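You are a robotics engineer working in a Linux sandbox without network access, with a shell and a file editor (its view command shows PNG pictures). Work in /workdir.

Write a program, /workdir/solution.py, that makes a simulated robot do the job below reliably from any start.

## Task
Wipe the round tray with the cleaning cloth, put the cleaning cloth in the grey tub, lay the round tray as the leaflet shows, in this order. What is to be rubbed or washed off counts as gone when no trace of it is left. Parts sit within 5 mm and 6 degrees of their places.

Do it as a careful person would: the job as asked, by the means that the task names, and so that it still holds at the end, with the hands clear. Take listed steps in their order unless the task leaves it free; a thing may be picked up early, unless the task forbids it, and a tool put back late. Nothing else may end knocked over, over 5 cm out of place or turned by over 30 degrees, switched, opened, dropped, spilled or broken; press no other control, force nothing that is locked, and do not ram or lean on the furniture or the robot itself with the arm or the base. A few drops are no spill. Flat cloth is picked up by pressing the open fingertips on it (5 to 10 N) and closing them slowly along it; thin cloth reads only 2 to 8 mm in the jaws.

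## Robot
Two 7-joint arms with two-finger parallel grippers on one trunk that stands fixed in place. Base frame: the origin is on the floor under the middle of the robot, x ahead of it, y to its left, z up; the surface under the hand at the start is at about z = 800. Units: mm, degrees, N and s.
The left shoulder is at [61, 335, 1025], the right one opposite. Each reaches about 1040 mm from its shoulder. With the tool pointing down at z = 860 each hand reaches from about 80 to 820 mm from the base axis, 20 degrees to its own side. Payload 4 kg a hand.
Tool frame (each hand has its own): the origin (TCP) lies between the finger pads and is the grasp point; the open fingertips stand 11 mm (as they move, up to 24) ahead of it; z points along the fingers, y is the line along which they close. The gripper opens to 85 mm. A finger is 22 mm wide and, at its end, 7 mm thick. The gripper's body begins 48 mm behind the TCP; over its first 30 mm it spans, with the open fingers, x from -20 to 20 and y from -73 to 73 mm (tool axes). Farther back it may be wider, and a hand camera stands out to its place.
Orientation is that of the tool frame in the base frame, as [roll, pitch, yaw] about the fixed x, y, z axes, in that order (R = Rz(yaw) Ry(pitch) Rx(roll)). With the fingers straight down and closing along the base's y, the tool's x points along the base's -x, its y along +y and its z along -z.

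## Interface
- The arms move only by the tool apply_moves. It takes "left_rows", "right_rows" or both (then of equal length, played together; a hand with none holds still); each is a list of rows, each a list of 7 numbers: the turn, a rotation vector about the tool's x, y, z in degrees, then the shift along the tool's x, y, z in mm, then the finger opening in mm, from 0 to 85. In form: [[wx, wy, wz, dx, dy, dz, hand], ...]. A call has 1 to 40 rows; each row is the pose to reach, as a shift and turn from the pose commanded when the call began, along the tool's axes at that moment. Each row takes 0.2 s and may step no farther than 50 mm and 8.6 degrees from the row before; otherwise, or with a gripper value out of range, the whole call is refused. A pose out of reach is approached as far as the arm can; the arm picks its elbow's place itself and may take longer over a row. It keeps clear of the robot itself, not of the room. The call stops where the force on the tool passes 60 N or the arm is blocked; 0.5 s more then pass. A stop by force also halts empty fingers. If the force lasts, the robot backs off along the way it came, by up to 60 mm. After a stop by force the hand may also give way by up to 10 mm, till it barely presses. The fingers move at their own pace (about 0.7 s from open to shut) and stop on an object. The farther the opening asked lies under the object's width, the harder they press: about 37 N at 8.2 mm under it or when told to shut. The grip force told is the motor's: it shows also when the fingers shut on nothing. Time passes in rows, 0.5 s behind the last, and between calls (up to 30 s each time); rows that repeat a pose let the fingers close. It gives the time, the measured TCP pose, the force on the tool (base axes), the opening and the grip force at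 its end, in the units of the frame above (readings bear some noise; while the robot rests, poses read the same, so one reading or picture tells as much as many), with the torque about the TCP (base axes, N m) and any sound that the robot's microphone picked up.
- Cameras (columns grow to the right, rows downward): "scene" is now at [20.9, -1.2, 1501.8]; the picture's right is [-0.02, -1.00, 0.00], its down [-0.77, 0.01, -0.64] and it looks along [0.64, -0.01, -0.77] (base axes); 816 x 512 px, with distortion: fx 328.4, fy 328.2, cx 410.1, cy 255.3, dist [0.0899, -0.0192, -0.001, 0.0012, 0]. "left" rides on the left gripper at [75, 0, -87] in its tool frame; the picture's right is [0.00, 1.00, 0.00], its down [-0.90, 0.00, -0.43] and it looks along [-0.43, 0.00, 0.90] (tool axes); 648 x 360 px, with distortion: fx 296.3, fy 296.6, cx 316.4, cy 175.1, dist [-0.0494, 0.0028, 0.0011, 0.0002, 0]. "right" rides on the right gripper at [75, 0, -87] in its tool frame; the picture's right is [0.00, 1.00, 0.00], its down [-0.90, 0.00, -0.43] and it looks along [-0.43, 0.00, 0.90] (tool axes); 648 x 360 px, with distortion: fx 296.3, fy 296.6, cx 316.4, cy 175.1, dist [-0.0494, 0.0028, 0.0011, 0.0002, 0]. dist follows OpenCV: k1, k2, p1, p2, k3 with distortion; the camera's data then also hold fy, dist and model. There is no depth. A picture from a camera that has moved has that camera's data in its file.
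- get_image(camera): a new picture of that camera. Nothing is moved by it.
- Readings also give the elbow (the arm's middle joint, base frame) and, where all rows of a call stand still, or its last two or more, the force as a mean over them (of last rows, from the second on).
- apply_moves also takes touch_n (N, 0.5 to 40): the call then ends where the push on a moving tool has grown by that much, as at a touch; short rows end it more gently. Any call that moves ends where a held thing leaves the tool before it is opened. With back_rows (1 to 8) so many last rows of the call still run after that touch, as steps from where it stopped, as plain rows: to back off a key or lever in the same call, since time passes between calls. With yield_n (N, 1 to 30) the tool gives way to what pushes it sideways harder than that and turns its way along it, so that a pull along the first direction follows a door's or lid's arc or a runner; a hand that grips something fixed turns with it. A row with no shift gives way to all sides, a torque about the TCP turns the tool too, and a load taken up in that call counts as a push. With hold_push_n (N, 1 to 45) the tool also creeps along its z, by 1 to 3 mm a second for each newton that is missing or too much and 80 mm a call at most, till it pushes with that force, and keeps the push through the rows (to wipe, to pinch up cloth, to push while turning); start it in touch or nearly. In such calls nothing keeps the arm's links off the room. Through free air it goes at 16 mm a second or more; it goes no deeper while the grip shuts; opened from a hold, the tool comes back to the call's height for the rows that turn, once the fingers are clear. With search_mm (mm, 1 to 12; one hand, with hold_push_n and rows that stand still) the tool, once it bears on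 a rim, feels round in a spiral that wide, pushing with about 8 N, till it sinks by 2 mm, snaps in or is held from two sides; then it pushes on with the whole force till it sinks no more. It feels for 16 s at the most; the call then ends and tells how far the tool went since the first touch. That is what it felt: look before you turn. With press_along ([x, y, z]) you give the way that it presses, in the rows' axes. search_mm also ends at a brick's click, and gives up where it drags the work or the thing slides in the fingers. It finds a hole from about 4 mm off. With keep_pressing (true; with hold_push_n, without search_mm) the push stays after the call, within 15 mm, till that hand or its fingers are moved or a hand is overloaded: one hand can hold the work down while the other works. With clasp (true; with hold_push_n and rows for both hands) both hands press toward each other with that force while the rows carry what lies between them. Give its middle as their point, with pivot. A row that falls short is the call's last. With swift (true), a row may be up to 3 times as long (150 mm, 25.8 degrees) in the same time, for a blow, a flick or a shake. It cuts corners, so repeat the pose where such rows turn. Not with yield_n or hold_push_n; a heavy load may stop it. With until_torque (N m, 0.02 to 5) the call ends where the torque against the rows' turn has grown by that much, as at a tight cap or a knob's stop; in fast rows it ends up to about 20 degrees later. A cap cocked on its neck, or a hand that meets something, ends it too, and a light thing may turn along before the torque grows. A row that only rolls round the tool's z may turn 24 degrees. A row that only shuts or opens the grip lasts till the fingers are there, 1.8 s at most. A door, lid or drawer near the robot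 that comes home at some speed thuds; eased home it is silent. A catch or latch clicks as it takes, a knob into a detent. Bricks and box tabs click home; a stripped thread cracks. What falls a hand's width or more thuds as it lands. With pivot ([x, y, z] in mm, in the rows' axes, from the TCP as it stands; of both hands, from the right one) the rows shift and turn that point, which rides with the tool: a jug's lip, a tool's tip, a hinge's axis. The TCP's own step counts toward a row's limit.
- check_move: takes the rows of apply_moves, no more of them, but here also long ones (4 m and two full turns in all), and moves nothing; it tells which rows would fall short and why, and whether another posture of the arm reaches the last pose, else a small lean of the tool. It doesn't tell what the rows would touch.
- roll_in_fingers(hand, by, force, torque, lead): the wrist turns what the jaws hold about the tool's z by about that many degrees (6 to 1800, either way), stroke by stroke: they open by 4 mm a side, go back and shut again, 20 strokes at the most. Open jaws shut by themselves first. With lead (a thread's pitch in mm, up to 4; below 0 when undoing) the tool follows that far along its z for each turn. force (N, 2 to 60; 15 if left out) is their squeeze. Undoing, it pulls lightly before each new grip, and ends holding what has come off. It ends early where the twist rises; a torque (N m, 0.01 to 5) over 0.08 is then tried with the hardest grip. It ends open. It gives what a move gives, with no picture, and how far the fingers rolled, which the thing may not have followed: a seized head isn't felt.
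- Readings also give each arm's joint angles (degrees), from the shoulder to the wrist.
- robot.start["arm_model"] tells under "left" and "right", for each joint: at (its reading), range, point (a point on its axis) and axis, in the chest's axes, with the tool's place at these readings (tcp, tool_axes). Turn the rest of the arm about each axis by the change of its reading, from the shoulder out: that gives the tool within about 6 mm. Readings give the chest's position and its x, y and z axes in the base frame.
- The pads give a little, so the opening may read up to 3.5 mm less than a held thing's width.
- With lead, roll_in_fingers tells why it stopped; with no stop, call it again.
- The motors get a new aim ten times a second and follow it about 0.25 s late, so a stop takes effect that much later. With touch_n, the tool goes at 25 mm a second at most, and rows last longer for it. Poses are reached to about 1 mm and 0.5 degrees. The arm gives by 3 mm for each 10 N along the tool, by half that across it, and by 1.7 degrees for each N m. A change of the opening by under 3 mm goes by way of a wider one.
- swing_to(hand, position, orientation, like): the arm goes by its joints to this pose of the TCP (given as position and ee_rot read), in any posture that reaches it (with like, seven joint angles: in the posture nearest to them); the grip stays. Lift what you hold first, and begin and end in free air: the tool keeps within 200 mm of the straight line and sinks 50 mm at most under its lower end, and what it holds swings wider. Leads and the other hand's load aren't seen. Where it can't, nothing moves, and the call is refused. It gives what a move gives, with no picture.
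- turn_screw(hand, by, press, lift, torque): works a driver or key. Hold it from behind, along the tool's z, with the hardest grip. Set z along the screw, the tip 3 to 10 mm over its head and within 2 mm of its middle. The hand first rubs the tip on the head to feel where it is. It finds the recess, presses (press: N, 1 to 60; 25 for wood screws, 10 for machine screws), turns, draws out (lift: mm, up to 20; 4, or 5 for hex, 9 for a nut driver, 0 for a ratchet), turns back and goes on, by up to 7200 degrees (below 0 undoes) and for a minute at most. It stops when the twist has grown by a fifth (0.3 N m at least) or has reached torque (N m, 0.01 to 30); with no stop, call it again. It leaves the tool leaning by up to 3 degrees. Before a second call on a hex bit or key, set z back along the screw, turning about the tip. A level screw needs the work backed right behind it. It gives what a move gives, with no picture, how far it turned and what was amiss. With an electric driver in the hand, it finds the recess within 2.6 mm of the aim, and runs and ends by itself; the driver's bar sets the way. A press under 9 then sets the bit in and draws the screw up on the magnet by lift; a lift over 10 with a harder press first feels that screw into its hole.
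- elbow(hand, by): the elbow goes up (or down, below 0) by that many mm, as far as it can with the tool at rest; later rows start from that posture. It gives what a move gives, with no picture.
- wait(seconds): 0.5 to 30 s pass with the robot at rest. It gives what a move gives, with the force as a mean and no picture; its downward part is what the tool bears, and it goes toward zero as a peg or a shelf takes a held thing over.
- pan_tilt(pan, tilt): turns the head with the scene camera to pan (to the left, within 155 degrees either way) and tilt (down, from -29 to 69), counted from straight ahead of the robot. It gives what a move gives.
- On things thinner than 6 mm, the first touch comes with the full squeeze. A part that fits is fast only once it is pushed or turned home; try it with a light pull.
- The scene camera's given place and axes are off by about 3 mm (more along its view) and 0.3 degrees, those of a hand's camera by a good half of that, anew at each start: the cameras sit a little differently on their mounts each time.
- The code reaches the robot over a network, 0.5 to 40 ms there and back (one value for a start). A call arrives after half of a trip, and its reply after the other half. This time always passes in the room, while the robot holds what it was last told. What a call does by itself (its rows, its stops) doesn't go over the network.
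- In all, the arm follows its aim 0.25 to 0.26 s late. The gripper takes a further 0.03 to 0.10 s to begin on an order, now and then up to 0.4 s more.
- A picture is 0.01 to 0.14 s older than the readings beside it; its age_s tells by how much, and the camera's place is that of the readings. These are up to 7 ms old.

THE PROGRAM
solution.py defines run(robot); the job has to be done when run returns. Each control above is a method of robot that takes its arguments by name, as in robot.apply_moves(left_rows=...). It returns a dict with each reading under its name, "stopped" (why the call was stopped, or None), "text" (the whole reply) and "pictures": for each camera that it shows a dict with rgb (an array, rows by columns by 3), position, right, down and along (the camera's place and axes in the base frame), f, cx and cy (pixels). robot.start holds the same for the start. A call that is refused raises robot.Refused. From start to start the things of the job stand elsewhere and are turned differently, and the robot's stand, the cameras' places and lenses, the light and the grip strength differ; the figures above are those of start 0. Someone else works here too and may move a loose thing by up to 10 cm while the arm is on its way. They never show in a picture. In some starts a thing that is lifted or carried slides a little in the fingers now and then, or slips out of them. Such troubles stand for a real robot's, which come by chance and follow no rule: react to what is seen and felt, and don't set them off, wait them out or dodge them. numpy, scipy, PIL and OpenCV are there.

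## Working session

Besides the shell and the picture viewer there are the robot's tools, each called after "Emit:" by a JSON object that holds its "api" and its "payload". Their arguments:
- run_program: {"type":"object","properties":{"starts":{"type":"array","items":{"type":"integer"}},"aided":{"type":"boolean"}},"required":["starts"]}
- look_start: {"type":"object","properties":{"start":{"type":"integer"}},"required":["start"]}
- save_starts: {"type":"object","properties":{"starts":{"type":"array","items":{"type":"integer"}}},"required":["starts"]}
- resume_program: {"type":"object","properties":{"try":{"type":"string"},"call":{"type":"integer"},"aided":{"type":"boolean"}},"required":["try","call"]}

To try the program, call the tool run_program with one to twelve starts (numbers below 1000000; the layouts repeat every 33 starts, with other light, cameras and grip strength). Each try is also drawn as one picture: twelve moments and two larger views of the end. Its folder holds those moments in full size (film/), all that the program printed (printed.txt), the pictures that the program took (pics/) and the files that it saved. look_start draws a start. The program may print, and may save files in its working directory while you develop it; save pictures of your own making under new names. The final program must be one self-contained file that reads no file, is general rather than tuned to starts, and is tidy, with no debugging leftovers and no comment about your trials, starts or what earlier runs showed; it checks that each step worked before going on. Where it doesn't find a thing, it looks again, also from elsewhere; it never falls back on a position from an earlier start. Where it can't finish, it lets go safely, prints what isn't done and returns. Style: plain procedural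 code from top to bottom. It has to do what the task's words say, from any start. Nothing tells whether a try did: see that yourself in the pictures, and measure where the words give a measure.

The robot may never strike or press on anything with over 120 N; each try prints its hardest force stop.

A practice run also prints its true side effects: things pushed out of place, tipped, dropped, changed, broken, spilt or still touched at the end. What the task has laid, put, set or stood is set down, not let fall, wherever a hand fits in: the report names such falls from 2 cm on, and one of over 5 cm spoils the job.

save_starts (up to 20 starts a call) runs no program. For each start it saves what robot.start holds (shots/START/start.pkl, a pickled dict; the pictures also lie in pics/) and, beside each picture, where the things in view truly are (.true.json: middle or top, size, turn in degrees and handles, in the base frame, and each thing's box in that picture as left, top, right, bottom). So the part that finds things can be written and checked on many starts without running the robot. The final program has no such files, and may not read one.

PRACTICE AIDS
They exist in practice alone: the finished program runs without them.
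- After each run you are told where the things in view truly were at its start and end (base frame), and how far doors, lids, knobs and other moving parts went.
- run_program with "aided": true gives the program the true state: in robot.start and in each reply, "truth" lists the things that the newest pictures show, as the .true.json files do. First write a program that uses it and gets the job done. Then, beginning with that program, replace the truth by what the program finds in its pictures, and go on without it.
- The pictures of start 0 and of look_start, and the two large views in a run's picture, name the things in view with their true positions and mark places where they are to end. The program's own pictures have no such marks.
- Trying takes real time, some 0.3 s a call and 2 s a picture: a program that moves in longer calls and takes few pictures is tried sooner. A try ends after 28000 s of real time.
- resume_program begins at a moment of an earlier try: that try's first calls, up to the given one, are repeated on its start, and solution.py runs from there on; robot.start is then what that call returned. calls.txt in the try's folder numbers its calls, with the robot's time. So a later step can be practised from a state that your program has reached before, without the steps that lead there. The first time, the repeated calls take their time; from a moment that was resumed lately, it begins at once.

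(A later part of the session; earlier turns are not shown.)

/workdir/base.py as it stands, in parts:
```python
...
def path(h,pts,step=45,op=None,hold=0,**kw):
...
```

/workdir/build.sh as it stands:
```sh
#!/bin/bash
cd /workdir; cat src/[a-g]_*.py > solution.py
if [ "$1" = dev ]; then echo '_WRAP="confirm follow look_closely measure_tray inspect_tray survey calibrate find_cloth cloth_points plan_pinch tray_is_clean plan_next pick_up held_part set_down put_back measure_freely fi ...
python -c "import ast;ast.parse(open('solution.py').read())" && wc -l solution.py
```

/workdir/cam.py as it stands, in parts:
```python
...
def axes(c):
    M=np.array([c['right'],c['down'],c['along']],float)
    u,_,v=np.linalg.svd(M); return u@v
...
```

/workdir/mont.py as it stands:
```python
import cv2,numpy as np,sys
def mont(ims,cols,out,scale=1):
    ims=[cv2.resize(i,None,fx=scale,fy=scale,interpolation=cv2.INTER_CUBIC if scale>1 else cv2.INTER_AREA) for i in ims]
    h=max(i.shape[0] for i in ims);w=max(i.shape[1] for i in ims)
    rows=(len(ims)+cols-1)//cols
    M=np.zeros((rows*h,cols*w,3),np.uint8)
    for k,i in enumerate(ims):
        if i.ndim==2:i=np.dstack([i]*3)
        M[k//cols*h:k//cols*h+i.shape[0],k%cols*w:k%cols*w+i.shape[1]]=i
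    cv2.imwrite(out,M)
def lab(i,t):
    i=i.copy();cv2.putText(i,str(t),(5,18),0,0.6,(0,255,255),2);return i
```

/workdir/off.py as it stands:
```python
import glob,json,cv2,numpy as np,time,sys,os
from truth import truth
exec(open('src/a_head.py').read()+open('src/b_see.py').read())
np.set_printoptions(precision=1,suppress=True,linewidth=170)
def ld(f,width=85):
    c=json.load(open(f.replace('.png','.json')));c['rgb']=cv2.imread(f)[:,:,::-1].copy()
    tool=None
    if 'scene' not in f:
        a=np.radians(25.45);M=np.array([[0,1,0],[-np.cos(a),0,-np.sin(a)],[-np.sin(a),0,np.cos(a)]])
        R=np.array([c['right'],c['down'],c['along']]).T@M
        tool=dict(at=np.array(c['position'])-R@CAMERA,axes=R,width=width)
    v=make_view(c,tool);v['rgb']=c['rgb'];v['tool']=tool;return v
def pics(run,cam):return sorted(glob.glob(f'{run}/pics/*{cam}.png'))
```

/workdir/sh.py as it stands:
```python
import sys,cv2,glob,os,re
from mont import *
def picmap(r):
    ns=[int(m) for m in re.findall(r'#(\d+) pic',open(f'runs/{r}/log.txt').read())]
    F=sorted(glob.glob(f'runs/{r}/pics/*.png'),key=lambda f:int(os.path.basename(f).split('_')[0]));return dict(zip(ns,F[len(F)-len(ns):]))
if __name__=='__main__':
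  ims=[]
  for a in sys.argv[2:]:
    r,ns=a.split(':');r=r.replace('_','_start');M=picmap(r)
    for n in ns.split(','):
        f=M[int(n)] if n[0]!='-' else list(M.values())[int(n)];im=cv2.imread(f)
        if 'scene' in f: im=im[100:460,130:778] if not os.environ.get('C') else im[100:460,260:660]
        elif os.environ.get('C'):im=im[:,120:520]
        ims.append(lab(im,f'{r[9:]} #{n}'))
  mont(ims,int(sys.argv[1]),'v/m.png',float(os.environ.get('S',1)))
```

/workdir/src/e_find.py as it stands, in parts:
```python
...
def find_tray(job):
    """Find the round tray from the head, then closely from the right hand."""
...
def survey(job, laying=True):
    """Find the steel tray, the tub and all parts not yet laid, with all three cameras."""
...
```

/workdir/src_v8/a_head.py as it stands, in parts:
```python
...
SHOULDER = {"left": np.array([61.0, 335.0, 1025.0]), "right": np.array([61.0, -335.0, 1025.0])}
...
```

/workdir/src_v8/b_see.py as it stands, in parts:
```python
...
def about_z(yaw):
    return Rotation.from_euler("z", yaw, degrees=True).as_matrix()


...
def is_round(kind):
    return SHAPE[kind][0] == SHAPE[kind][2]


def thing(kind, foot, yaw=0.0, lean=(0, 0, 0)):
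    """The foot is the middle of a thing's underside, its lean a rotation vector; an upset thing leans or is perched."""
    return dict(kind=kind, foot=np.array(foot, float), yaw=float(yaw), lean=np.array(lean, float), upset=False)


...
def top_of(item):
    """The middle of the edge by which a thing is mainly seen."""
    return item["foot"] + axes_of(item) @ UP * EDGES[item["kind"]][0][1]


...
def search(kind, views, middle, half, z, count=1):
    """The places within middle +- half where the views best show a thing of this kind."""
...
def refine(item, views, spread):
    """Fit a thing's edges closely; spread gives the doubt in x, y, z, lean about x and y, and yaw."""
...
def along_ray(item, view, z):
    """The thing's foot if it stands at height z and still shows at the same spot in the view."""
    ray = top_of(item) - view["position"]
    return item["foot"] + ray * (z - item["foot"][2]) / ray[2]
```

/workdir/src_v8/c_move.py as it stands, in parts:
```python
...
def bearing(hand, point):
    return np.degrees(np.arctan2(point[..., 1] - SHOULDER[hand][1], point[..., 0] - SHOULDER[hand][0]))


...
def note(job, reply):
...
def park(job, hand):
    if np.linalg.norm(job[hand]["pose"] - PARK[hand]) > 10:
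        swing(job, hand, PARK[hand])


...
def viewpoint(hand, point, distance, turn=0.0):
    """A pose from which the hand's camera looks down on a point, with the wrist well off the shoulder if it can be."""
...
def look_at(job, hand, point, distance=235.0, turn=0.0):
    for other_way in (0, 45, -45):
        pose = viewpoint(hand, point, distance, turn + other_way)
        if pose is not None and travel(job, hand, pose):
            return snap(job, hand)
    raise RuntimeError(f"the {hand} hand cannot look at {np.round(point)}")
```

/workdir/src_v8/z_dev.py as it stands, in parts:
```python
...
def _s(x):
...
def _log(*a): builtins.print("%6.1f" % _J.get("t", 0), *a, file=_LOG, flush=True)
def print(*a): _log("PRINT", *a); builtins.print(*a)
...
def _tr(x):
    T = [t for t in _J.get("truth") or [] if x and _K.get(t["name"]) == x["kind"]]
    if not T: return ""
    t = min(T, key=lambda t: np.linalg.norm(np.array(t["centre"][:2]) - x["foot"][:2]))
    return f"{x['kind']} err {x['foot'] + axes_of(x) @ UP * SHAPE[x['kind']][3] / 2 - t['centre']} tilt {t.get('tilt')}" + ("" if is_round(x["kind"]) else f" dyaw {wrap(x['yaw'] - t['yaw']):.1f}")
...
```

```bash
cd /workdir; grep -n "dish" runs/025_start681/log.txt | grep -v "SURVEY\|confirm" | cut -c1-210 | sed -n 1,70p
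```

```text
223: 223.4 plan_next [<coaster [ 788.6 -290.5  805. ] y-90.0> <coaster [ 788.6 -198.5  805. ] y-90.0> <dish [ 688.6 -204.5  805. ] y-90.0>] [<lid [457.5 -27.  804. ] y0.0 s0.94> <soap [361.5  87.  804. ] y-96.6
288: 261.7 plan_next [<coaster [ 788.6 -290.5  805. ] y-90.0> <coaster [ 788.6 -198.5  805. ] y-90.0> <dish [ 688.6 -204.5  805. ] y-90.0>] [<lid [457.5 -27.  804. ] y0.0 s0.94> <soap [361.5  87.  804. ] y-96.6
329: 284.0 plan_next [<coaster [ 788.6 -198.5  805. ] y-90.0> <dish [ 688.6 -204.5  805. ] y-90.0>] [<lid [457.5 -27.  804. ] y0.0 s0.94> <soap [361.5  87.  804. ] y-96.6 s0.80> <beaker [580.5  75.4 800. ] y0.0
403: 326.2 plan_next [<dish [ 688.4 -204.4  805. ] y-90.0>] [<lid [457.5 -27.  804. ] y0.0 s0.94> <soap [361.5  87.  804. ] y-96.6 s0.80> <beaker [580.5  75.4 800. ] y0.0 s0.53>] => <plan left <dish [580.5 333.
416: 342.6   CONF dish err [ 0.2 -0.5  0.4] tilt 0 dyaw -0.3
418: 342.6 look_closely <dish [580.2 332.5 800. ] y-159.3 s0.82> => True
421: 342.6   CONF dish err [ 0.2 -0.5  0.4] tilt 0 dyaw -0.3
427: 348.8   CONF dish err [ 0.4 -0.3  0.4] tilt 0 dyaw -0.3
429: 348.8   CONF dish err [ 0.4 -0.3  0.4] tilt 0 dyaw -0.3
436: 354.1 pick_up <plan left <dish [580.4 332.7 800. ] y-159.3 s0.82>->[465.5  89.2 804. ] w56 take[581.  331.9 822.   20.9  -0.2] put[465.5  89.2 825.8 -90.    0. ] c15.3 wide74> => True
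441: 361.4   EXP <dish [466.2  88.9 823.8] y-270.3> dish err [ 1.2 -1.1 -0.9] tilt 0 dyaw -0.3 FIT dish err [ 1.1 -0.7 -0.8] tilt 0 dyaw 0.1 SLID [-0.2  0.4  0. ] 0.4
442: 361.4 held_part <plan left <dish [580.4 332.7 800. ] y-159.3 s0.82>->[465.5  89.2 804. ] w56 take[581.  331.9 822.   20.9  -0.2] put[465.5  89.2 825.8 -90.    0. ] c15.3 wide74> 0.00 False => <dish [466.1 
444: 364.0   SEAT dish [-0.   0.2 -0.2] True
445: 364.0 set_down <plan left <dish [465.5  89.4 804. ] y-90.0 s0.82>->[465.5  89.2 804. ] w56 take[581.  331.9 822.   20.9  -0.2] put[465.5  89.2 825.8 -90.    0. ] c15.3 wide74> => True
451: 370.3   CONF dish err [0.1 0.1 0.4] tilt 0 dyaw 180.0
453: 370.3 look_closely <dish [465.1  90.1 804. ] y-90.0 s0.82> => True
454: 370.3 transfer <plan left <dish [465.1  90.1 804. ] y-90.0 s0.82>->[465.5  89.2 804. ] w56 take[580.5 333.  821.8  22.    0. ] put[465.5  89.2 825.8 -90.    0. ] c12.2 wide74> => True
455: 370.3 plan_next [<dish [ 688.4 -204.4  805. ] y-90.0>] [<lid [457.5 -27.  804. ] y0.0 s0.94> <soap [361.5  87.  804. ] y-96.6 s0.80> <beaker [580.5  75.4 800. ] y0.0 s0.53>] => <plan right <dish [465.1  90
465: 380.1   CONF dish err [-0.2  2.5  0.4] tilt 0 dyaw 179.7
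470: 382.8   CONF dish err [-0.6  0.6  0.4] tilt 0 dyaw -180.0
472: 382.8 look_closely <dish [464.4  90.6 804. ] y-90.0 s0.82> => True
477: 382.8   CONF dish err [-0.6  0.6  0.4] tilt 0 dyaw -180.0
483: 389.4   CONF dish err [-0.4 -1.1  0.4] tilt 0 dyaw 180.0
487: 389.4   CONF dish err [-0.4 -1.1  0.4] tilt 0 dyaw 180.0
495: 395.5 pick_up <plan right <dish [464.6  88.9 804. ] y-90.0 s0.82>->[ 688.4 -204.4  805. ] w56 take[464.4  89.4 826.2  90.   -0.1] put[ 688.4 -204.4  826.8   90.     0. ] c15.9 wide74> => True
499: 402.2   EXP <dish [ 688.2 -204.8  823.5] y-90.0> dish err [ 0.2 -0.8 -0.1] tilt 0 dyaw 180.0 FIT dish err [-0.3 -1.2 -0.2] tilt 0 dyaw 180.0 SLID [-0.6 -0.4 -0. ] 0.0
500: 402.2 held_part <plan right <dish [464.6  88.9 804. ] y-90.0 s0.82>->[ 688.4 -204.4  805. ] w56 take[464.4  89.4 826.2  90.   -0.1] put[ 688.4 -204.4  826.8   90.     0. ] c15.9 wide74> 0.00 False => <dish
502: 404.9   SEAT dish [-1.2 -0.2 -0. ] True
503: 404.9 set_down <plan right <dish [ 687.3 -204.6  805. ] y-90.0 s0.82>->[ 688.4 -204.4  805. ] w56 take[464.4  89.4 826.2  90.   -0.1] put[ 688.4 -204.4  826.8   90.     0. ] c15.9 wide74> => True
509: 411.7   CONF dish err [0.1 0.5 0.4] tilt 0 dyaw -180.0
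511: 411.7 look_closely <dish [ 687.1 -202.5  805. ] y-90.0 s0.82> => True
514: 411.7   CONF dish err [0.1 0.5 0.4] tilt 0 dyaw -180.0
519: 411.7 transfer <plan right <dish [ 687.1 -202.5  805. ] y-90.0 s0.82>->[ 688.4 -204.4  805. ] w56 take[465.1  90.1 825.8  90.    0. ] put[ 688.4 -204.4  826.8   90.     0. ] c15.7 wide74> => True
580: 447.0   CONF dish err [0.2 2.4 0.4] tilt 0 dyaw 180.0
696: 508.7   CONF dish err [-0.5  1.3  0.4] tilt 0 dyaw 179.7
755: 538.2   CONF dish err [-0.4  1.5  0.4] tilt 0 dyaw 179.8
838: 592.9   CONF dish err [-0.1  2.6  0.4] tilt 0 dyaw -179.9
900: 626.0   CONF dish err [-0.9  1.6  0.4] tilt 0 dyaw 179.6
1006: 681.9   CONF dish err [-0.1  2.2  0.4] tilt 0 dyaw 179.8
1058: 712.4   CONF dish err [-0.1  2.3  0.4] tilt 0 dyaw -179.8
1132: 757.2   CONF dish err [-0.4  1.4  0.4] tilt 0 dyaw 179.7
```

```bash
cd /workdir; grep -n "MEAS\|plan_next\|SEAT\|LEAN\|shift\|set_down" runs/025_start681/log.txt | sed 's/plan_next .*=> /plan_next /' | cut -c1-200; python sh.py 3 025_660:138,140,142,144,146,148
```

```text
42:  74.7   shift [ 1.4  0.9 -5.5]
110: 162.4   MEAS <tray [ 738.6 -244.5  800. ] y-0.0 s0.61 lean[0. 0.]> tray err [-3.4  0.5  0. ] tilt 0
112: 162.4 plan_next <plan right <jar [484.5 154.5 804. ] y0.0 s0.70>->[ 688.6 -299.5  805. ] w54 take[484.5 154.5 850.3  36.    0. ] put[ 688.6 -299.5  851.3   -0.     0. ] c17.4 wide72>
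167: 194.4   SEAT jar [-0.2  0.3  0.2] True
168: 194.4 set_down <plan right <jar [ 688.4 -299.2  805. ] y-90.0 s0.70>->[ 688.6 -299.5  805. ] w54 take[480.3 154.7 850.3  36.4   0.1] put[ 688.6 -299.5  851.3   -0.     0. ] c17.4 wide72> => True
183: 199.7 plan_next <plan right <jar [ 692.1 -299.   805. ] y-90.0 s0.70>->[ 688.6 -299.5  805. ] w54 take[ 692.1 -299.   851.3    0.     0. ] put[ 688.6 -299.5  851.3   -0.     0. ] c30.0 wide72>
207: 217.9   SEAT jar [ 0.  -1.  -0.1] True
208: 217.9 set_down <plan right <jar [ 688.6 -300.5  805. ] y-90.0 s0.70>->[ 688.6 -299.5  805. ] w54 take[ 691.  -299.7  851.9    0.2   -0. ] put[ 688.6 -299.5  851.3   -0.     0. ] c30.0 wide72> => 
223: 223.4 plan_next <plan right <coaster [574.5 -33.  800. ] y0.0 s0.68>->[ 788.6 -290.5  805. ] w62.6 take[570.5 -33.8 822.4  12.   15. ] put[ 784.5 -289.6  827.4  -12.    15. ] c7.8 wide80.6>
270: 256.3   SEAT coaster [0.4 0.1 0.2] True
271: 256.3 set_down <plan right <coaster [ 789.  -290.4  805. ] y-90.0 s0.68>->[ 788.6 -290.5  805. ] w62.6 take[567.1 -34.5 823.   12.3  14.8] put[ 784.5 -289.6  827.4  -12.    15. ] c11.9 wide80.6> 
288: 261.7 plan_next <plan right <coaster [ 791.4 -288.8  805. ] y-90.0 s0.68>->[ 788.6 -290.5  805. ] w62.6 take[ 787.4 -287.9  827.4  -12.    15. ] put[ 784.5 -289.6  827.4  -12.    15. ] c26.4 wide
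311: 278.7   SEAT coaster [-0.1  0.8  0.2] True
312: 278.7 set_down <plan right <coaster [ 788.5 -289.7  805. ] y-90.0 s0.68>->[ 788.6 -290.5  805. ] w62.6 take[ 785.9 -287.5  827.2  -12.1   15.1] put[ 784.5 -289.6  827.4  -12.    15. ] c26.4 wide8
329: 284.0 plan_next <plan right <coaster [ 391.5 -109.5  804. ] y0.0 s0.73>->[ 788.6 -198.5  805. ] w62.6 take[ 394.7 -115.1  827.   120.    22. ] put[ 785.4 -204.1  828.    60.    22. ] c6.9 wide80.
369: 312.7   SEAT coaster [-0.7 -1.2  0.2] True
370: 312.7 set_down <plan right <coaster [ 787.9 -199.7  805. ] y-90.0 s0.73>->[ 788.6 -198.5  805. ] w62.6 take[ 392.7 -116.1  827.8  120.3   22.3] put[ 785.4 -204.1  828.    60.    22. ] c6.9 wide73
391: 324.7   MEAS <tray [ 738.4 -244.4  800. ] y-0.0 s0.62 lean[-0. -0.]> tray err [-3.6  0.6 -0. ] tilt 0
403: 326.2 plan_next <plan left <dish [580.5 333.  800. ] y-158.0 s0.82>->[465.5  89.2 804. ] w56 take[580.5 333.  821.8  22.    0. ] put[465.5  89.2 825.8 -90.    0. ] c12.2 wide74>
413: 339.8   shift [-1.4 -1.3  1.6]
444: 364.0   SEAT dish [-0.   0.2 -0.2] True
445: 364.0 set_down <plan left <dish [465.5  89.4 804. ] y-90.0 s0.82>->[465.5  89.2 804. ] w56 take[581.  331.9 822.   20.9  -0.2] put[465.5  89.2 825.8 -90.    0. ] c15.3 wide74> => True
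455: 370.3 plan_next <plan right <dish [465.1  90.1 804. ] y-90.0 s0.82>->[ 688.4 -204.4  805. ] w56 take[465.1  90.1 825.8  90.    0. ] put[ 688.4 -204.4  826.8   90.     0. ] c15.7 wide74>
502: 404.9   SEAT dish [-1.2 -0.2 -0. ] True
503: 404.9 set_down <plan right <dish [ 687.3 -204.6  805. ] y-90.0 s0.82>->[ 688.4 -204.4  805. ] w56 take[464.4  89.4 826.2  90.   -0.1] put[ 688.4 -204.4  826.8   90.     0. ] c15.9 wide74> => True
520: 411.7 plan_next <plan right <lid [457.5 -27.  804. ] y0.0 s0.94>->[ 690.3 -299.9  857.7] w17.7 take[457.5 -27.  841.   36.    0. ] put[ 690.3 -299.9  894.7   -0.     0. ] c30.0 wide35.7>
561: 440.1   SEAT lid [-0.4 -0.2  0.2] True
562: 440.1 set_down <plan right <lid [ 689.9 -300.1  857.7] y-90.0 s0.94>->[ 690.3 -299.9  857.7] w17.7 take[455.4 -28.  842.3  36.    0.2] put[ 690.3 -299.9  894.7   -0.     0. ] c30.0 wide35.7> => T
573: 447.0   LEAN <lid [ 690.7 -299.2  857.7] y-90.0 s0.94> lid err [-0.3  0.8  0.2] tilt 0 True
584: 447.0 plan_next <plan right <beaker [580.5  75.4 800. ] y0.0 s0.53>->[ 790.  -289.7  810. ] w57.6 take[580.6  75.5 883.6  72.   15. ] put[ 790.1 -289.7  893.6   -0.    15. ] c30.0 wide75.6>
625: 477.0   SEAT beaker [ 0.5  0.1 -0.1] True
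626: 477.0 set_down <plan right <beaker [ 790.5 -289.6  810. ] y-90.0 s0.53>->[ 790.  -289.7  810. ] w57.6 take[576.1  76.  884.   59.9  14.6] put[ 790.1 -289.7  893.6   -0.    15. ] c26.9 wide75.6> =
644: 481.0 plan_next <plan right <beaker [ 791.7 -289.2  810. ] y-90.0 s0.53>->[ 790.  -289.7  810. ] w57.6 take[ 791.8 -289.2  893.6   -0.    15. ] put[ 790.1 -289.7  893.6   -0.    15. ] c30.0 wide7
667: 496.9   SEAT beaker [0.4 0.5 0.3] True
668: 496.9 set_down <plan right <beaker [ 790.4 -289.3  810. ] y-90.0 s0.53>->[ 790.  -289.7  810. ] w57.6 take[ 788.6 -289.5  893.7   -0.2   14.9] put[ 790.1 -289.7  893.6   -0.    15. ] c30.0 wide75
688: 507.2   MEAS <tray [ 738.6 -243.9  800. ] y0.0 s0.62 lean[-0. -0.]> tray err [-3.4  1.1  0. ] tilt 0
702: 508.7 plan_next <plan right <beaker [ 793.1 -288.6  810. ] y-90.0 s0.53>->[ 790.1 -289.6  810. ] w57.6 take[ 793.2 -288.6  893.6   -0.    15. ] put[ 790.2 -289.6  893.6   -0.    15. ] c30.0 wide7
726: 525.8   SEAT beaker [1.1 0.1 0.1] True
727: 525.8 set_down <plan right <beaker [ 791.2 -289.5  810. ] y-90.0 s0.53>->[ 790.1 -289.6  810. ] w57.6 take[ 790.9 -289.2  894.8    0.2   15.3] put[ 790.2 -289.6  893.6   -0.    15. ] c30.0 wide75
747: 536.7   MEAS <tray [ 738.9 -242.9  800. ] y0.0 s0.64 lean[-0.  0.]> tray err [-3.1  2.1  0. ] tilt 0
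761: 538.2 plan_next <plan right <lid [ 690.7 -299.2  857.7] y-90.0 s0.94>->[ 386.  -107.6  804. ] w17.7 take[ 690.7 -299.2  894.7   -0.     0. ] put[ 386.  -107.6  841.    48.     0. ] c15.1 wide35.7
770: 543.5   LEAN <lid [ 690.3 -299.   857.7] y-90.0 s0.94> lid err [-0.7  1.   0.2] tilt 0 True
791: 563.3   SEAT lid [ 0.4 -0.2 -0.6] True
792: 563.3 set_down <plan right <lid [ 386.4 -107.8  804. ] y0.0 s0.94>->[ 386.  -107.6  804. ] w17.7 take[ 689.1 -298.5  896.6   -0.1   -0.3] put[ 386.  -107.6  841.    48.     0. ] c14.2 wide35.7> =
802: 568.8 plan_next <plan right <jar [ 691.1 -300.1  805. ] y-90.0 s0.70>->[ 688.9 -297.9  805. ] w54 take[ 691.1 -300.1  851.3    0.     0. ] put[ 688.9 -297.9  851.3   -0.     0. ] c16.0 wide72>
826: 587.8   SEAT jar [-0.5 -0.2  0.1] True
827: 587.8 set_down <plan right <jar [ 688.4 -298.1  805. ] y-90.0 s0.70>->[ 688.9 -297.9  805. ] w54 take[ 689.3 -298.8  851.7   -0.3    0.3] put[ 688.9 -297.9  851.3   -0.     0. ] c16.0 wide72> => 
844: 592.9 plan_next <plan right <beaker [ 793.4 -288.7  810. ] y-90.0 s0.53>->[ 790.2 -289.3  810. ] w57.6 take[ 793.5 -288.7  893.6    0.    15. ] put[ 790.3 -289.3  893.6   -0.    15. ] c30.0 wide7
867: 608.6   SEAT beaker [1.4 0.4 0. ] True
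868: 608.6 set_down <plan right <beaker [ 791.6 -288.9  810. ] y-90.0 s0.53>->[ 790.2 -289.3  810. ] w57.6 take[ 792.  -289.   895.    -0.1   15. ] put[ 790.3 -289.3  893.6   -0.    15. ] c30.0 wide75
879: 615.4   LEAN <beaker [ 795.4 -287.4  810. ] y-90.0 s0.53> beaker err [1.4 0.6 0. ] tilt 0 True
894: 624.3   MEAS <tray [ 739.  -242.8  800. ] y-0.0 s0.62 lean[-0.  0.]> tray err [-3.   2.2  0. ] tilt 0
908: 626.0 plan_next <plan right <beaker [ 795.4 -287.4  810. ] y-90.0 s0.53>->[ 790.2 -289.3  810. ] w57.6 take[ 795.5 -287.4  893.6   -0.    15. ] put[ 790.3 -289.3  893.6   -0.    15. ] c30.0 wide7
930: 640.8   SEAT beaker [ 0.7 -0.6  0. ] True
931: 640.8 set_down <plan right <beaker [ 790.9 -289.9  810. ] y-90.0 s0.53>->[ 790.2 -289.3  810. ] w57.6 take[ 791.7 -287.6  893.4    0.1   15. ] put[ 790.3 -289.3  893.6   -0.    15. ] c30.0 wide75
949: 644.9 plan_next <plan right <lid [ 387.8 -105.1  804. ] y0.0 s0.94>->[ 690.6 -297.8  857.7] w17.7 take[ 387.8 -105.1  841.    48.     0. ] put[ 690.6 -297.8  894.7    0.     0. ] c16.5 wide35.7>
987: 675.0   SEAT lid [ 1.1 -0.5  0.3] True
988: 675.0 set_down <plan right <lid [ 691.6 -298.3  857.7] y-90.0 s0.94>->[ 690.6 -297.8  857.7] w17.7 take[ 386.6 -105.5  842.2   36.     0. ] put[ 690.6 -297.8  894.7    0.     0. ] c18.5 wide35.7>
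999: 681.9   LEAN <lid [ 693.2 -297.3  857.7] y-90.0 s0.94> lid err [-0.8  0.7  0.2] tilt 0 True
1010: 681.9 plan_next <plan right <lid [ 693.2 -297.3  857.7] y-90.0 s0.94>->[ 690.6 -297.8  857.7] w17.7 take[ 693.2 -297.3  894.7    0.     0. ] put[ 690.6 -297.8  894.7    0.     0. ] c30.0 wide35.
1019: 689.6   LEAN <lid [ 693.2 -297.2  857.7] y-90.0 s0.94> lid err [-0.8  0.8  0.2] tilt 0 True
1039: 705.5   SEAT lid [ 1.  -0.3 -0.4] True
1040: 705.5 set_down <plan right <lid [ 691.6 -298.1  857.7] y-90.0 s0.94>->[ 690.6 -297.8  857.7] w17.7 take[ 691.6 -297.5  896.5    0.2    0. ] put[ 690.6 -297.8  894.7    0.     0. ] c30.0 wide35.7
1051: 712.4   LEAN <lid [ 692.6 -297.8  857.7] y-90.0 s0.94> lid err [-0.4  1.2  0.2] tilt 0 True
1062: 712.4 plan_next <plan right <beaker [559.  166.8 800. ] y0.0 s0.51>->[ 788.9 -197.6  810. ] w57.6 take[559.  166.7 884.1  48.   22. ] put[ 788.8 -197.6  894.1   -0.    22. ] c11.1 wide75.6>
1077: 725.3   LEAN <beaker [561.2 163.6 800. ] y0.0 s0.51> beaker err [1.2 0.6 0. ] tilt 0 True
1101: 745.7   SEAT beaker [-0.1  0.  -0.2] True
1102: 745.7 set_down <plan right <beaker [ 788.8 -197.6  810. ] y-90.0 s0.51>->[ 788.9 -197.6  810. ] w57.6 take[558.  162.9 884.5  48.2  22. ] put[ 788.8 -197.6  894.1   -0.    22. ] c11.1 wide75.6> 
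1122: 755.6   MEAS <tray [ 738.7 -243.2  800. ] y0.0 s0.63 lean[ 0. -0.]> tray err [-3.3  1.8 -0. ] tilt 0
1136: 757.2 plan_next <plan right <soap [357.2  84.3 804. ] y-93.8 s0.80>->[ 687.6 -202.7  810. ] w60 take[348.1  84.9 836.8  -3.8  30. ] put[ 678.4 -202.7  842.8   -0.    30. ] c4.9 wide71.0>
1151: 766.9   LEAN <soap [360.6  84.8 810.2] y-94.4 s0.53 lean[ 2.1 -6.2] UPSET> soap err [-0.6  0.4  6.1] tilt 0 dyaw -0.4 True
1158: 766.9 plan_next <plan right <soap [360.6  84.8 810.2] y-94.4 s0.53 lean[ 2.1 -6.2] UPSET>->[ 385.6 -114.5  804. ] w40 take[358.7  83.5 843.6  85.6   2.6] put[ 385.6 -114.5  837.5   90.     0. ] 
1171: 779.5   LEAN <soap [361.1  83.8 810.6] y-94.0 s0.55 lean[  0.1 -10.4] UPSET> soap err [-0.9 -0.2  6.4] tilt 0 dyaw 0.0 True
1203: 802.0   SEAT soap [-1.2  0.4  0.2] True
1204: 802.0 set_down <plan right <soap [ 384.4 -114.   804. ] y-90.0 s0.55>->[ 385.6 -114.5  804. ] w40 take[358.6  82.7 843.8  86.1   0.8] put[ 385.6 -114.5  837.5   90.     0. ] c8.1 wide58> => True
1214: 808.0 plan_next <plan right <soap [ 385.4 -110.6  804. ] y-90.6 s0.55>->[ 687.6 -202.7  810. ] w40 take[ 385.4 -110.6  837.5   89.4    0. ] put[ 687.6 -202.7  843.5   90.     0. ] c9.1 wide58>
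1248: 833.6   SEAT soap [ 0.   1.7 -0.3] True
1249: 833.6 set_down <plan right <soap [ 687.6 -200.9  810. ] y-90.0 s0.55>->[ 687.6 -202.7  810. ] w40 take[ 384.2 -113.7  838.5   88.9   -0.3] put[ 687.6 -202.7  843.5   90.     0. ] c9.1 wide58> =>
1261: 843.0   LEAN <soap [ 685.2 -198.2  816.6] y-89.7 s0.63 lean[1.3 4.2] UPSET> soap err [-1.   0.6  6.6] tilt 0 dyaw 0.3 True
1272: 843.0 plan_next <plan right <soap [ 685.2 -198.2  816.6] y-89.7 s0.63 lean[1.3 4.2] UPSET>->[ 385.4 -111.   804. ] w40 take[ 686.4 -198.9  850.    90.3    1.3] put[ 385.4 -111.   837.5   90.    
1279: 849.4   LEAN <soap [ 685.1 -198.   816.9] y-89.6 s0.64 lean[1.6 4.3] UPSET> soap err [-1.1  0.7  6.9] tilt 0 dyaw 0.4 True
1306: 872.7   SEAT soap [ 0.2 -0.3 -0.1] True
1307: 872.7 set_down <plan right <soap [ 385.6 -111.3  804. ] y-90.0 s0.64>->[ 385.4 -111.   804. ] w40 take[ 687.2 -197.9  851.4   90.1    1.7] put[ 385.4 -111.   837.5   90.     0. ] c10.5 wide58> =
1317: 878.9 plan_next <plan right <soap [ 388.4 -106.5  804. ] y-89.5 s0.64>->[ 687.6 -202.7  810. ] w40 take[ 388.4 -106.5  837.5   90.5    0. ] put[ 687.6 -202.7  843.5   90.     0. ] c9.1 wide58>
1352: 905.4   SEAT soap [0.4 0.5 0.2] True
1353: 905.4 set_down <plan right <soap [ 687.9 -202.2  810. ] y-90.0 s0.64>->[ 687.6 -202.7  810. ] w40 take[ 387.2 -108.1  837.9   90.6   -0.2] put[ 687.6 -202.7  843.5   90.     0. ] c9.1 wide58> =>
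1370: 912.0 plan_next <plan right <soap [ 687.2 -199.7  810. ] y-90.4 s0.64>->[ 687.6 -202.7  810. ] w40 take[ 687.2 -199.7  843.5   89.6    0. ] put[ 687.6 -202.7  843.5   90.     0. ] c9.1 wide58>
1394: 930.0   SEAT soap [-0.7  0.5 -0.1] True
1395: 930.0 set_down <plan right <soap [ 686.9 -202.1  810. ] y-90.0 s0.64>->[ 687.6 -202.7  810. ] w40 take[ 687.9 -200.9  842.8   89.6   -0. ] put[ 687.6 -202.7  843.5   90.     0. ] c9.1 wide58> =>
```

View /workdir/v/m.png

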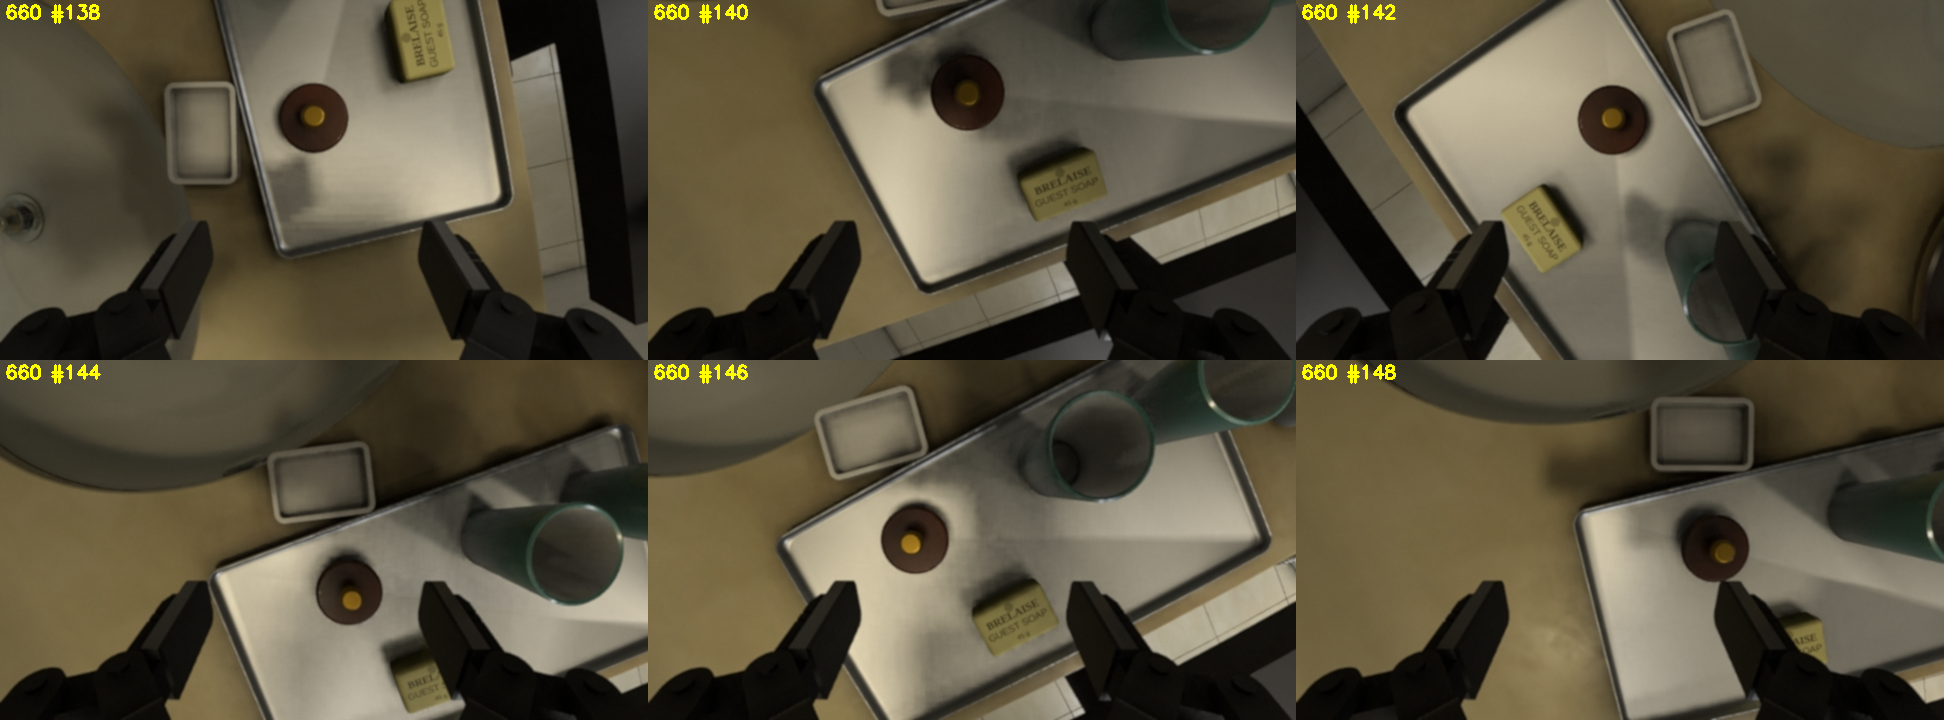

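```bash
cd /workdir; cat > t31.py <<'EOF'
from off import *
from sh import picmap
import re
from multiprocessing import Pool
def one(r):
    L=open(f'runs/{r}/log.txt').read().split('\n');M=picmap(r)
    sh=[l for l in L if '  shift' in l]
    if not sh: return
    i=[k for k,l in enumerate(L) if 'MEAS' in l]
    if not i: return
    i=i[0];ns=[int(re.search(r'#(\d+) pic',l).group(1)) for l in L[:i] if ' pic right' in l][-3:]
    m=re.search(r'<tray \[\s*(\S+)\s+(\S+)',L[i]);t=thing('tray',[float(m.group(1)),float(m.group(2)),800])
    V=[ld(M[n]) for n in ns]
    f=refine(t,V,(2,2,4,0,0,0));f=refine(f,V,(1,1,1,0,0,0))
    return r,sh[0].split('shift')[1],round(f['foot'][2]-800,1),round(f['score'],2),L[i].split('>')[0][-22:],L[i].split('err')[-1][:20] if 'err' in L[i] else ''
R=[os.path.basename(d) for p in ('025','024','021') for d in sorted(glob.glob(f'runs/{p}_*')) if os.path.exists(d+'/log.txt')]
with Pool(6) as p:
    for x in p.map(one,R): print(*x)
EOF
nproc; python t31.py
```

```text
2
025_start497  [-0.5  0.9 -1. ] -1.9 0.97 .0 s0.94 lean[-0.  0.]  [ 1.2 -0.6  0. ] ti
025_start660  [-1.1  1.1  0.2] 0.2 0.88 .0 s0.87 lean[ 0. -0.]  [-0.1 -0.   0. ] ti
025_start662  [-0.1 -0.  -0.8] -1.7 0.98 -0.0 s0.93 lean[0. 0.]  [ 1.1 -0.5  0. ] ti
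025_start664  [-0.5  0.3 -1.8] -3.9 0.96 .0 s0.85 lean[-0. -0.]  [ 1.1 -0.9 -0. ] ti
025_start669  [-4.6  0.1  2.4] 3.9 0.97 .0 s0.97 lean[-0. -0.]  [-0.1  0.6 -0. ] ti
025_start670  [-0.9 -0.7  0.5] -0.1 0.98 y0.0 s0.96 lean[0. 0.]  [ 0.1  0.3 -0. ] ti
025_start671  [ 1.6 -0.8 -3.8] -5.1 0.95 .0 s0.92 lean[-0. -0.]  [-0.1  0.  -0. ] ti
025_start674  [-0.5 -0.1 -2.2] -3.0 0.97 -0.0 s0.94 lean[0. 0.]  [-0.   0.4 -0. ] ti
025_start679  [ 0.5 -0.6 -3.3] -4.3 0.96 .0 s0.93 lean[-0. -0.]  [-0.4 -0.5 -0. ] ti
025_start681  [ 1.4  0.9 -5.5] -1.4 0.97 -0.0 s0.61 lean[0. 0.]  [-3.4  0.5  0. ] ti
025_start688  [-1.   0.9  0.2] 2.0 0.98 .0 s0.97 lean[-0.  0.]  [-1.3 -0.5 -0. ] ti
025_start690  [-0.8 -0.7 -0.5] -1.2 0.97 .0 s0.95 lean[-0.  0.]  [-1.3  0.8 -0. ] ti
024_start405  [ 3.1  1.  -5.5] -5.6 0.98 y0.0 s0.97 lean[0. 0.]  [-0.3 -1.2 -0. ] ti
024_start417  [ 0.7 -1.6 -3.7] -1.1 0.98 .0 s0.86 lean[-0. -0.]  [-1.6 -1.5 -0. ] ti
024_start426  [-0.2 -1.1  0.8] -0.4 0.97 .0 s0.91 lean[-0. -0.]  [-0.7  0.5  0. ] ti
024_start497  [-0.5  0.7 -0.9] -1.2 0.98 -0.0 s0.98 lean[0. 0.]  [ 1.1 -0.6 -0. ] ti
024_start506  [-1.6  0.4  2.7] 1.6 0.95 .0 s0.88 lean[-0.  0.]  [ 0.   0.5 -0. ] ti
024_start523  [ 1.  -0.2 -3.8] -5.1 0.97 .0 s0.96 lean[-0.  0.]  [-1.  -0.1 -0. ] ti
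024_start601  [-1.7 -0.6  4.8] 3.5 0.97 .0 s0.89 lean[-0. -0.]  [0.9 1.  0. ] tilt 
024_start603  [-1.2 -0.4 -3. ] -3.1 0.97 .0 s0.96 lean[ 0. -0.]  [ 1.   0.9 -0. ] ti
024_start604  [ 2.2  0.1 -3.1] -0.1 0.98 .0 s0.69 lean[ 0. -0.]  [-2.7 -1.3 -0. ] ti
024_start607  [-2.1 -0.4  1.5] 2.9 0.98 .0 s0.97 lean[-0. -0.]  [-0.1 -0.2  0. ] ti
024_start608  [-1.   0.2  0.7] -0.1 0.97 .0 s0.94 lean[-0.  0.]  [0.4 1.5 0. ] tilt 
024_start613  [ 0.3  1.7 -2.7] -3.4 0.97 .0 s0.94 lean[ 0. -0.]  [-0.9 -0.6  0. ] ti
021_start400  [ 0.2  0.9 -4.8] -6.4 0.95 -0.0 s0.89 lean[0. 0.] 
021_start405  [ 3.   1.  -4.9] -5.7 0.98 .0 s0.98 lean[-0. -0.] 
021_start415  [-0.4  0.   0.3] -0.4 0.95 .0 s0.93 lean[-0.  0.] 
021_start417  [ 0.6 -1.5 -3.8] -2.2 0.98 .0 s0.89 lean[-0. -0.] 
021_start418  [ 0.8  0.1 -3.6] -2.8 0.97 y0.0 s0.97 lean[0. 0.] 
021_start419  [-0.1 -0.8  0.8] -0.1 0.96 .0 s0.95 lean[ 0. -0.] 
021_start420  [ 1.5  1.7 -3.3] -5.2 0.97 .0 s0.93 lean[ 0. -0.] 
021_start421  [ 0.1 -1.4 -1.6] -1.8 0.93 .0 s0.94 lean[-0. -0.] 
021_start423  [-2.2  1.3 -2.4] -2.7 0.97 -0.0 s0.96 lean[0. 0.] 
021_start425  [-0.2  1.4 -1.2] -1.0 0.98 .0 s0.98 lean[-0.  0.] 
021_start426  [-0.3 -0.9  1. ] -0.7 0.97 .0 s0.90 lean[-0.  0.] 
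021_start427  [-2.4  2.  -1.1] -1.9 0.94 y0.0 s0.89 lean[0. 0.] 
```

```bash
cd /workdir; cp -r src src_v9; cat > calx.py <<'EOF'

def _cal(job, hand):
    n = 0; kinds = set(); allrows = []; allseen = []
    for part in sorted(job["parts"], key=lambda item: abs(np.linalg.norm(item["foot"] - SHOULDER[hand]) - 520)):
        ahead = bearing(hand, part["foot"])
        st = [(top_of(part) + about_z(ahead + turn) @ [0, side, 0], turn) for turn, side in ((-80, 0), (0, -110), (0, 110), (80, 0))]
        if part["kind"] in kinds or not (is_round(part["kind"]) and all(viewpoint(hand, s, 225, t) is not None for s, t in st)): continue
        kinds.add(part["kind"]); rows, seen, zs, sc = [], [], [], []
        for spot, turn in st:
            view = look_at(job, hand, spot, 225, turn)
            rough = search(part["kind"], [view], part["foot"], (15, 15), part["foot"][2])[0]
            fine = refine(rough, [view], (1.5, 1.5, 4, 0, 0, 0))
            foot = along_ray(fine, view, part["foot"][2]); ray = top_of(part) - view["position"]; axes = job[hand]["axes"]
            seen += list((foot - part["foot"])[:2]); zs.append(fine["foot"][2] - part["foot"][2]); sc.append(rough["score"])
            rows += list(np.c_[np.eye(2), np.outer(ray[:2] / ray[2], axes[2]) - axes[:2]])
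        rows = np.array(rows); a = np.linalg.lstsq(rows, np.array(seen), rcond=None)[0]
        _log("CAL", hand, part["kind"], "shift", a[2:], "res", round(np.abs(rows @ a - seen).max(), 2), "sizez", np.array(zs), "sc", np.round(np.array(sc) * 100), _tr(dict(part, foot=part["foot"] + [*a[:2], 0])))
        n += 1
        if n == 4: break
def _run(robot):
    job = {"robot": robot, "scene shift": np.zeros(3), "tray": None, "steel": None, "tub": None,
           "parts": [], "ruled out": [], "failed grips": [], "just surveyed": False}
    for hand, heading in (("left", -180), ("right", 180)):
        job[hand] = {"pose": np.r_[0.0, 0, 0, heading, 0], "opening": 85.0, "camera shift": np.zeros(3), "load": None}
    note(job, robot.start)
    park(job, "left"); find_tray(job); survey(job, laying=False)
    views = [look_at(job, "right", job["tray"]["foot"] + [x, y, 0], 245) for x, y in ((-50, -50), (40, 0), (-50, 45))]
    f = refine(refine(job["tray"], views, (2, 2, 4, 0, 0, 0)), views, (1, 1, 1, 0, 0, 0))
    _log("CAL tray", _s(f), _tr(f))
    _cal(job, "right"); _cal(job, "left")
EOF
./build.sh dev calx.py
```

```text
1499 solution.py
```

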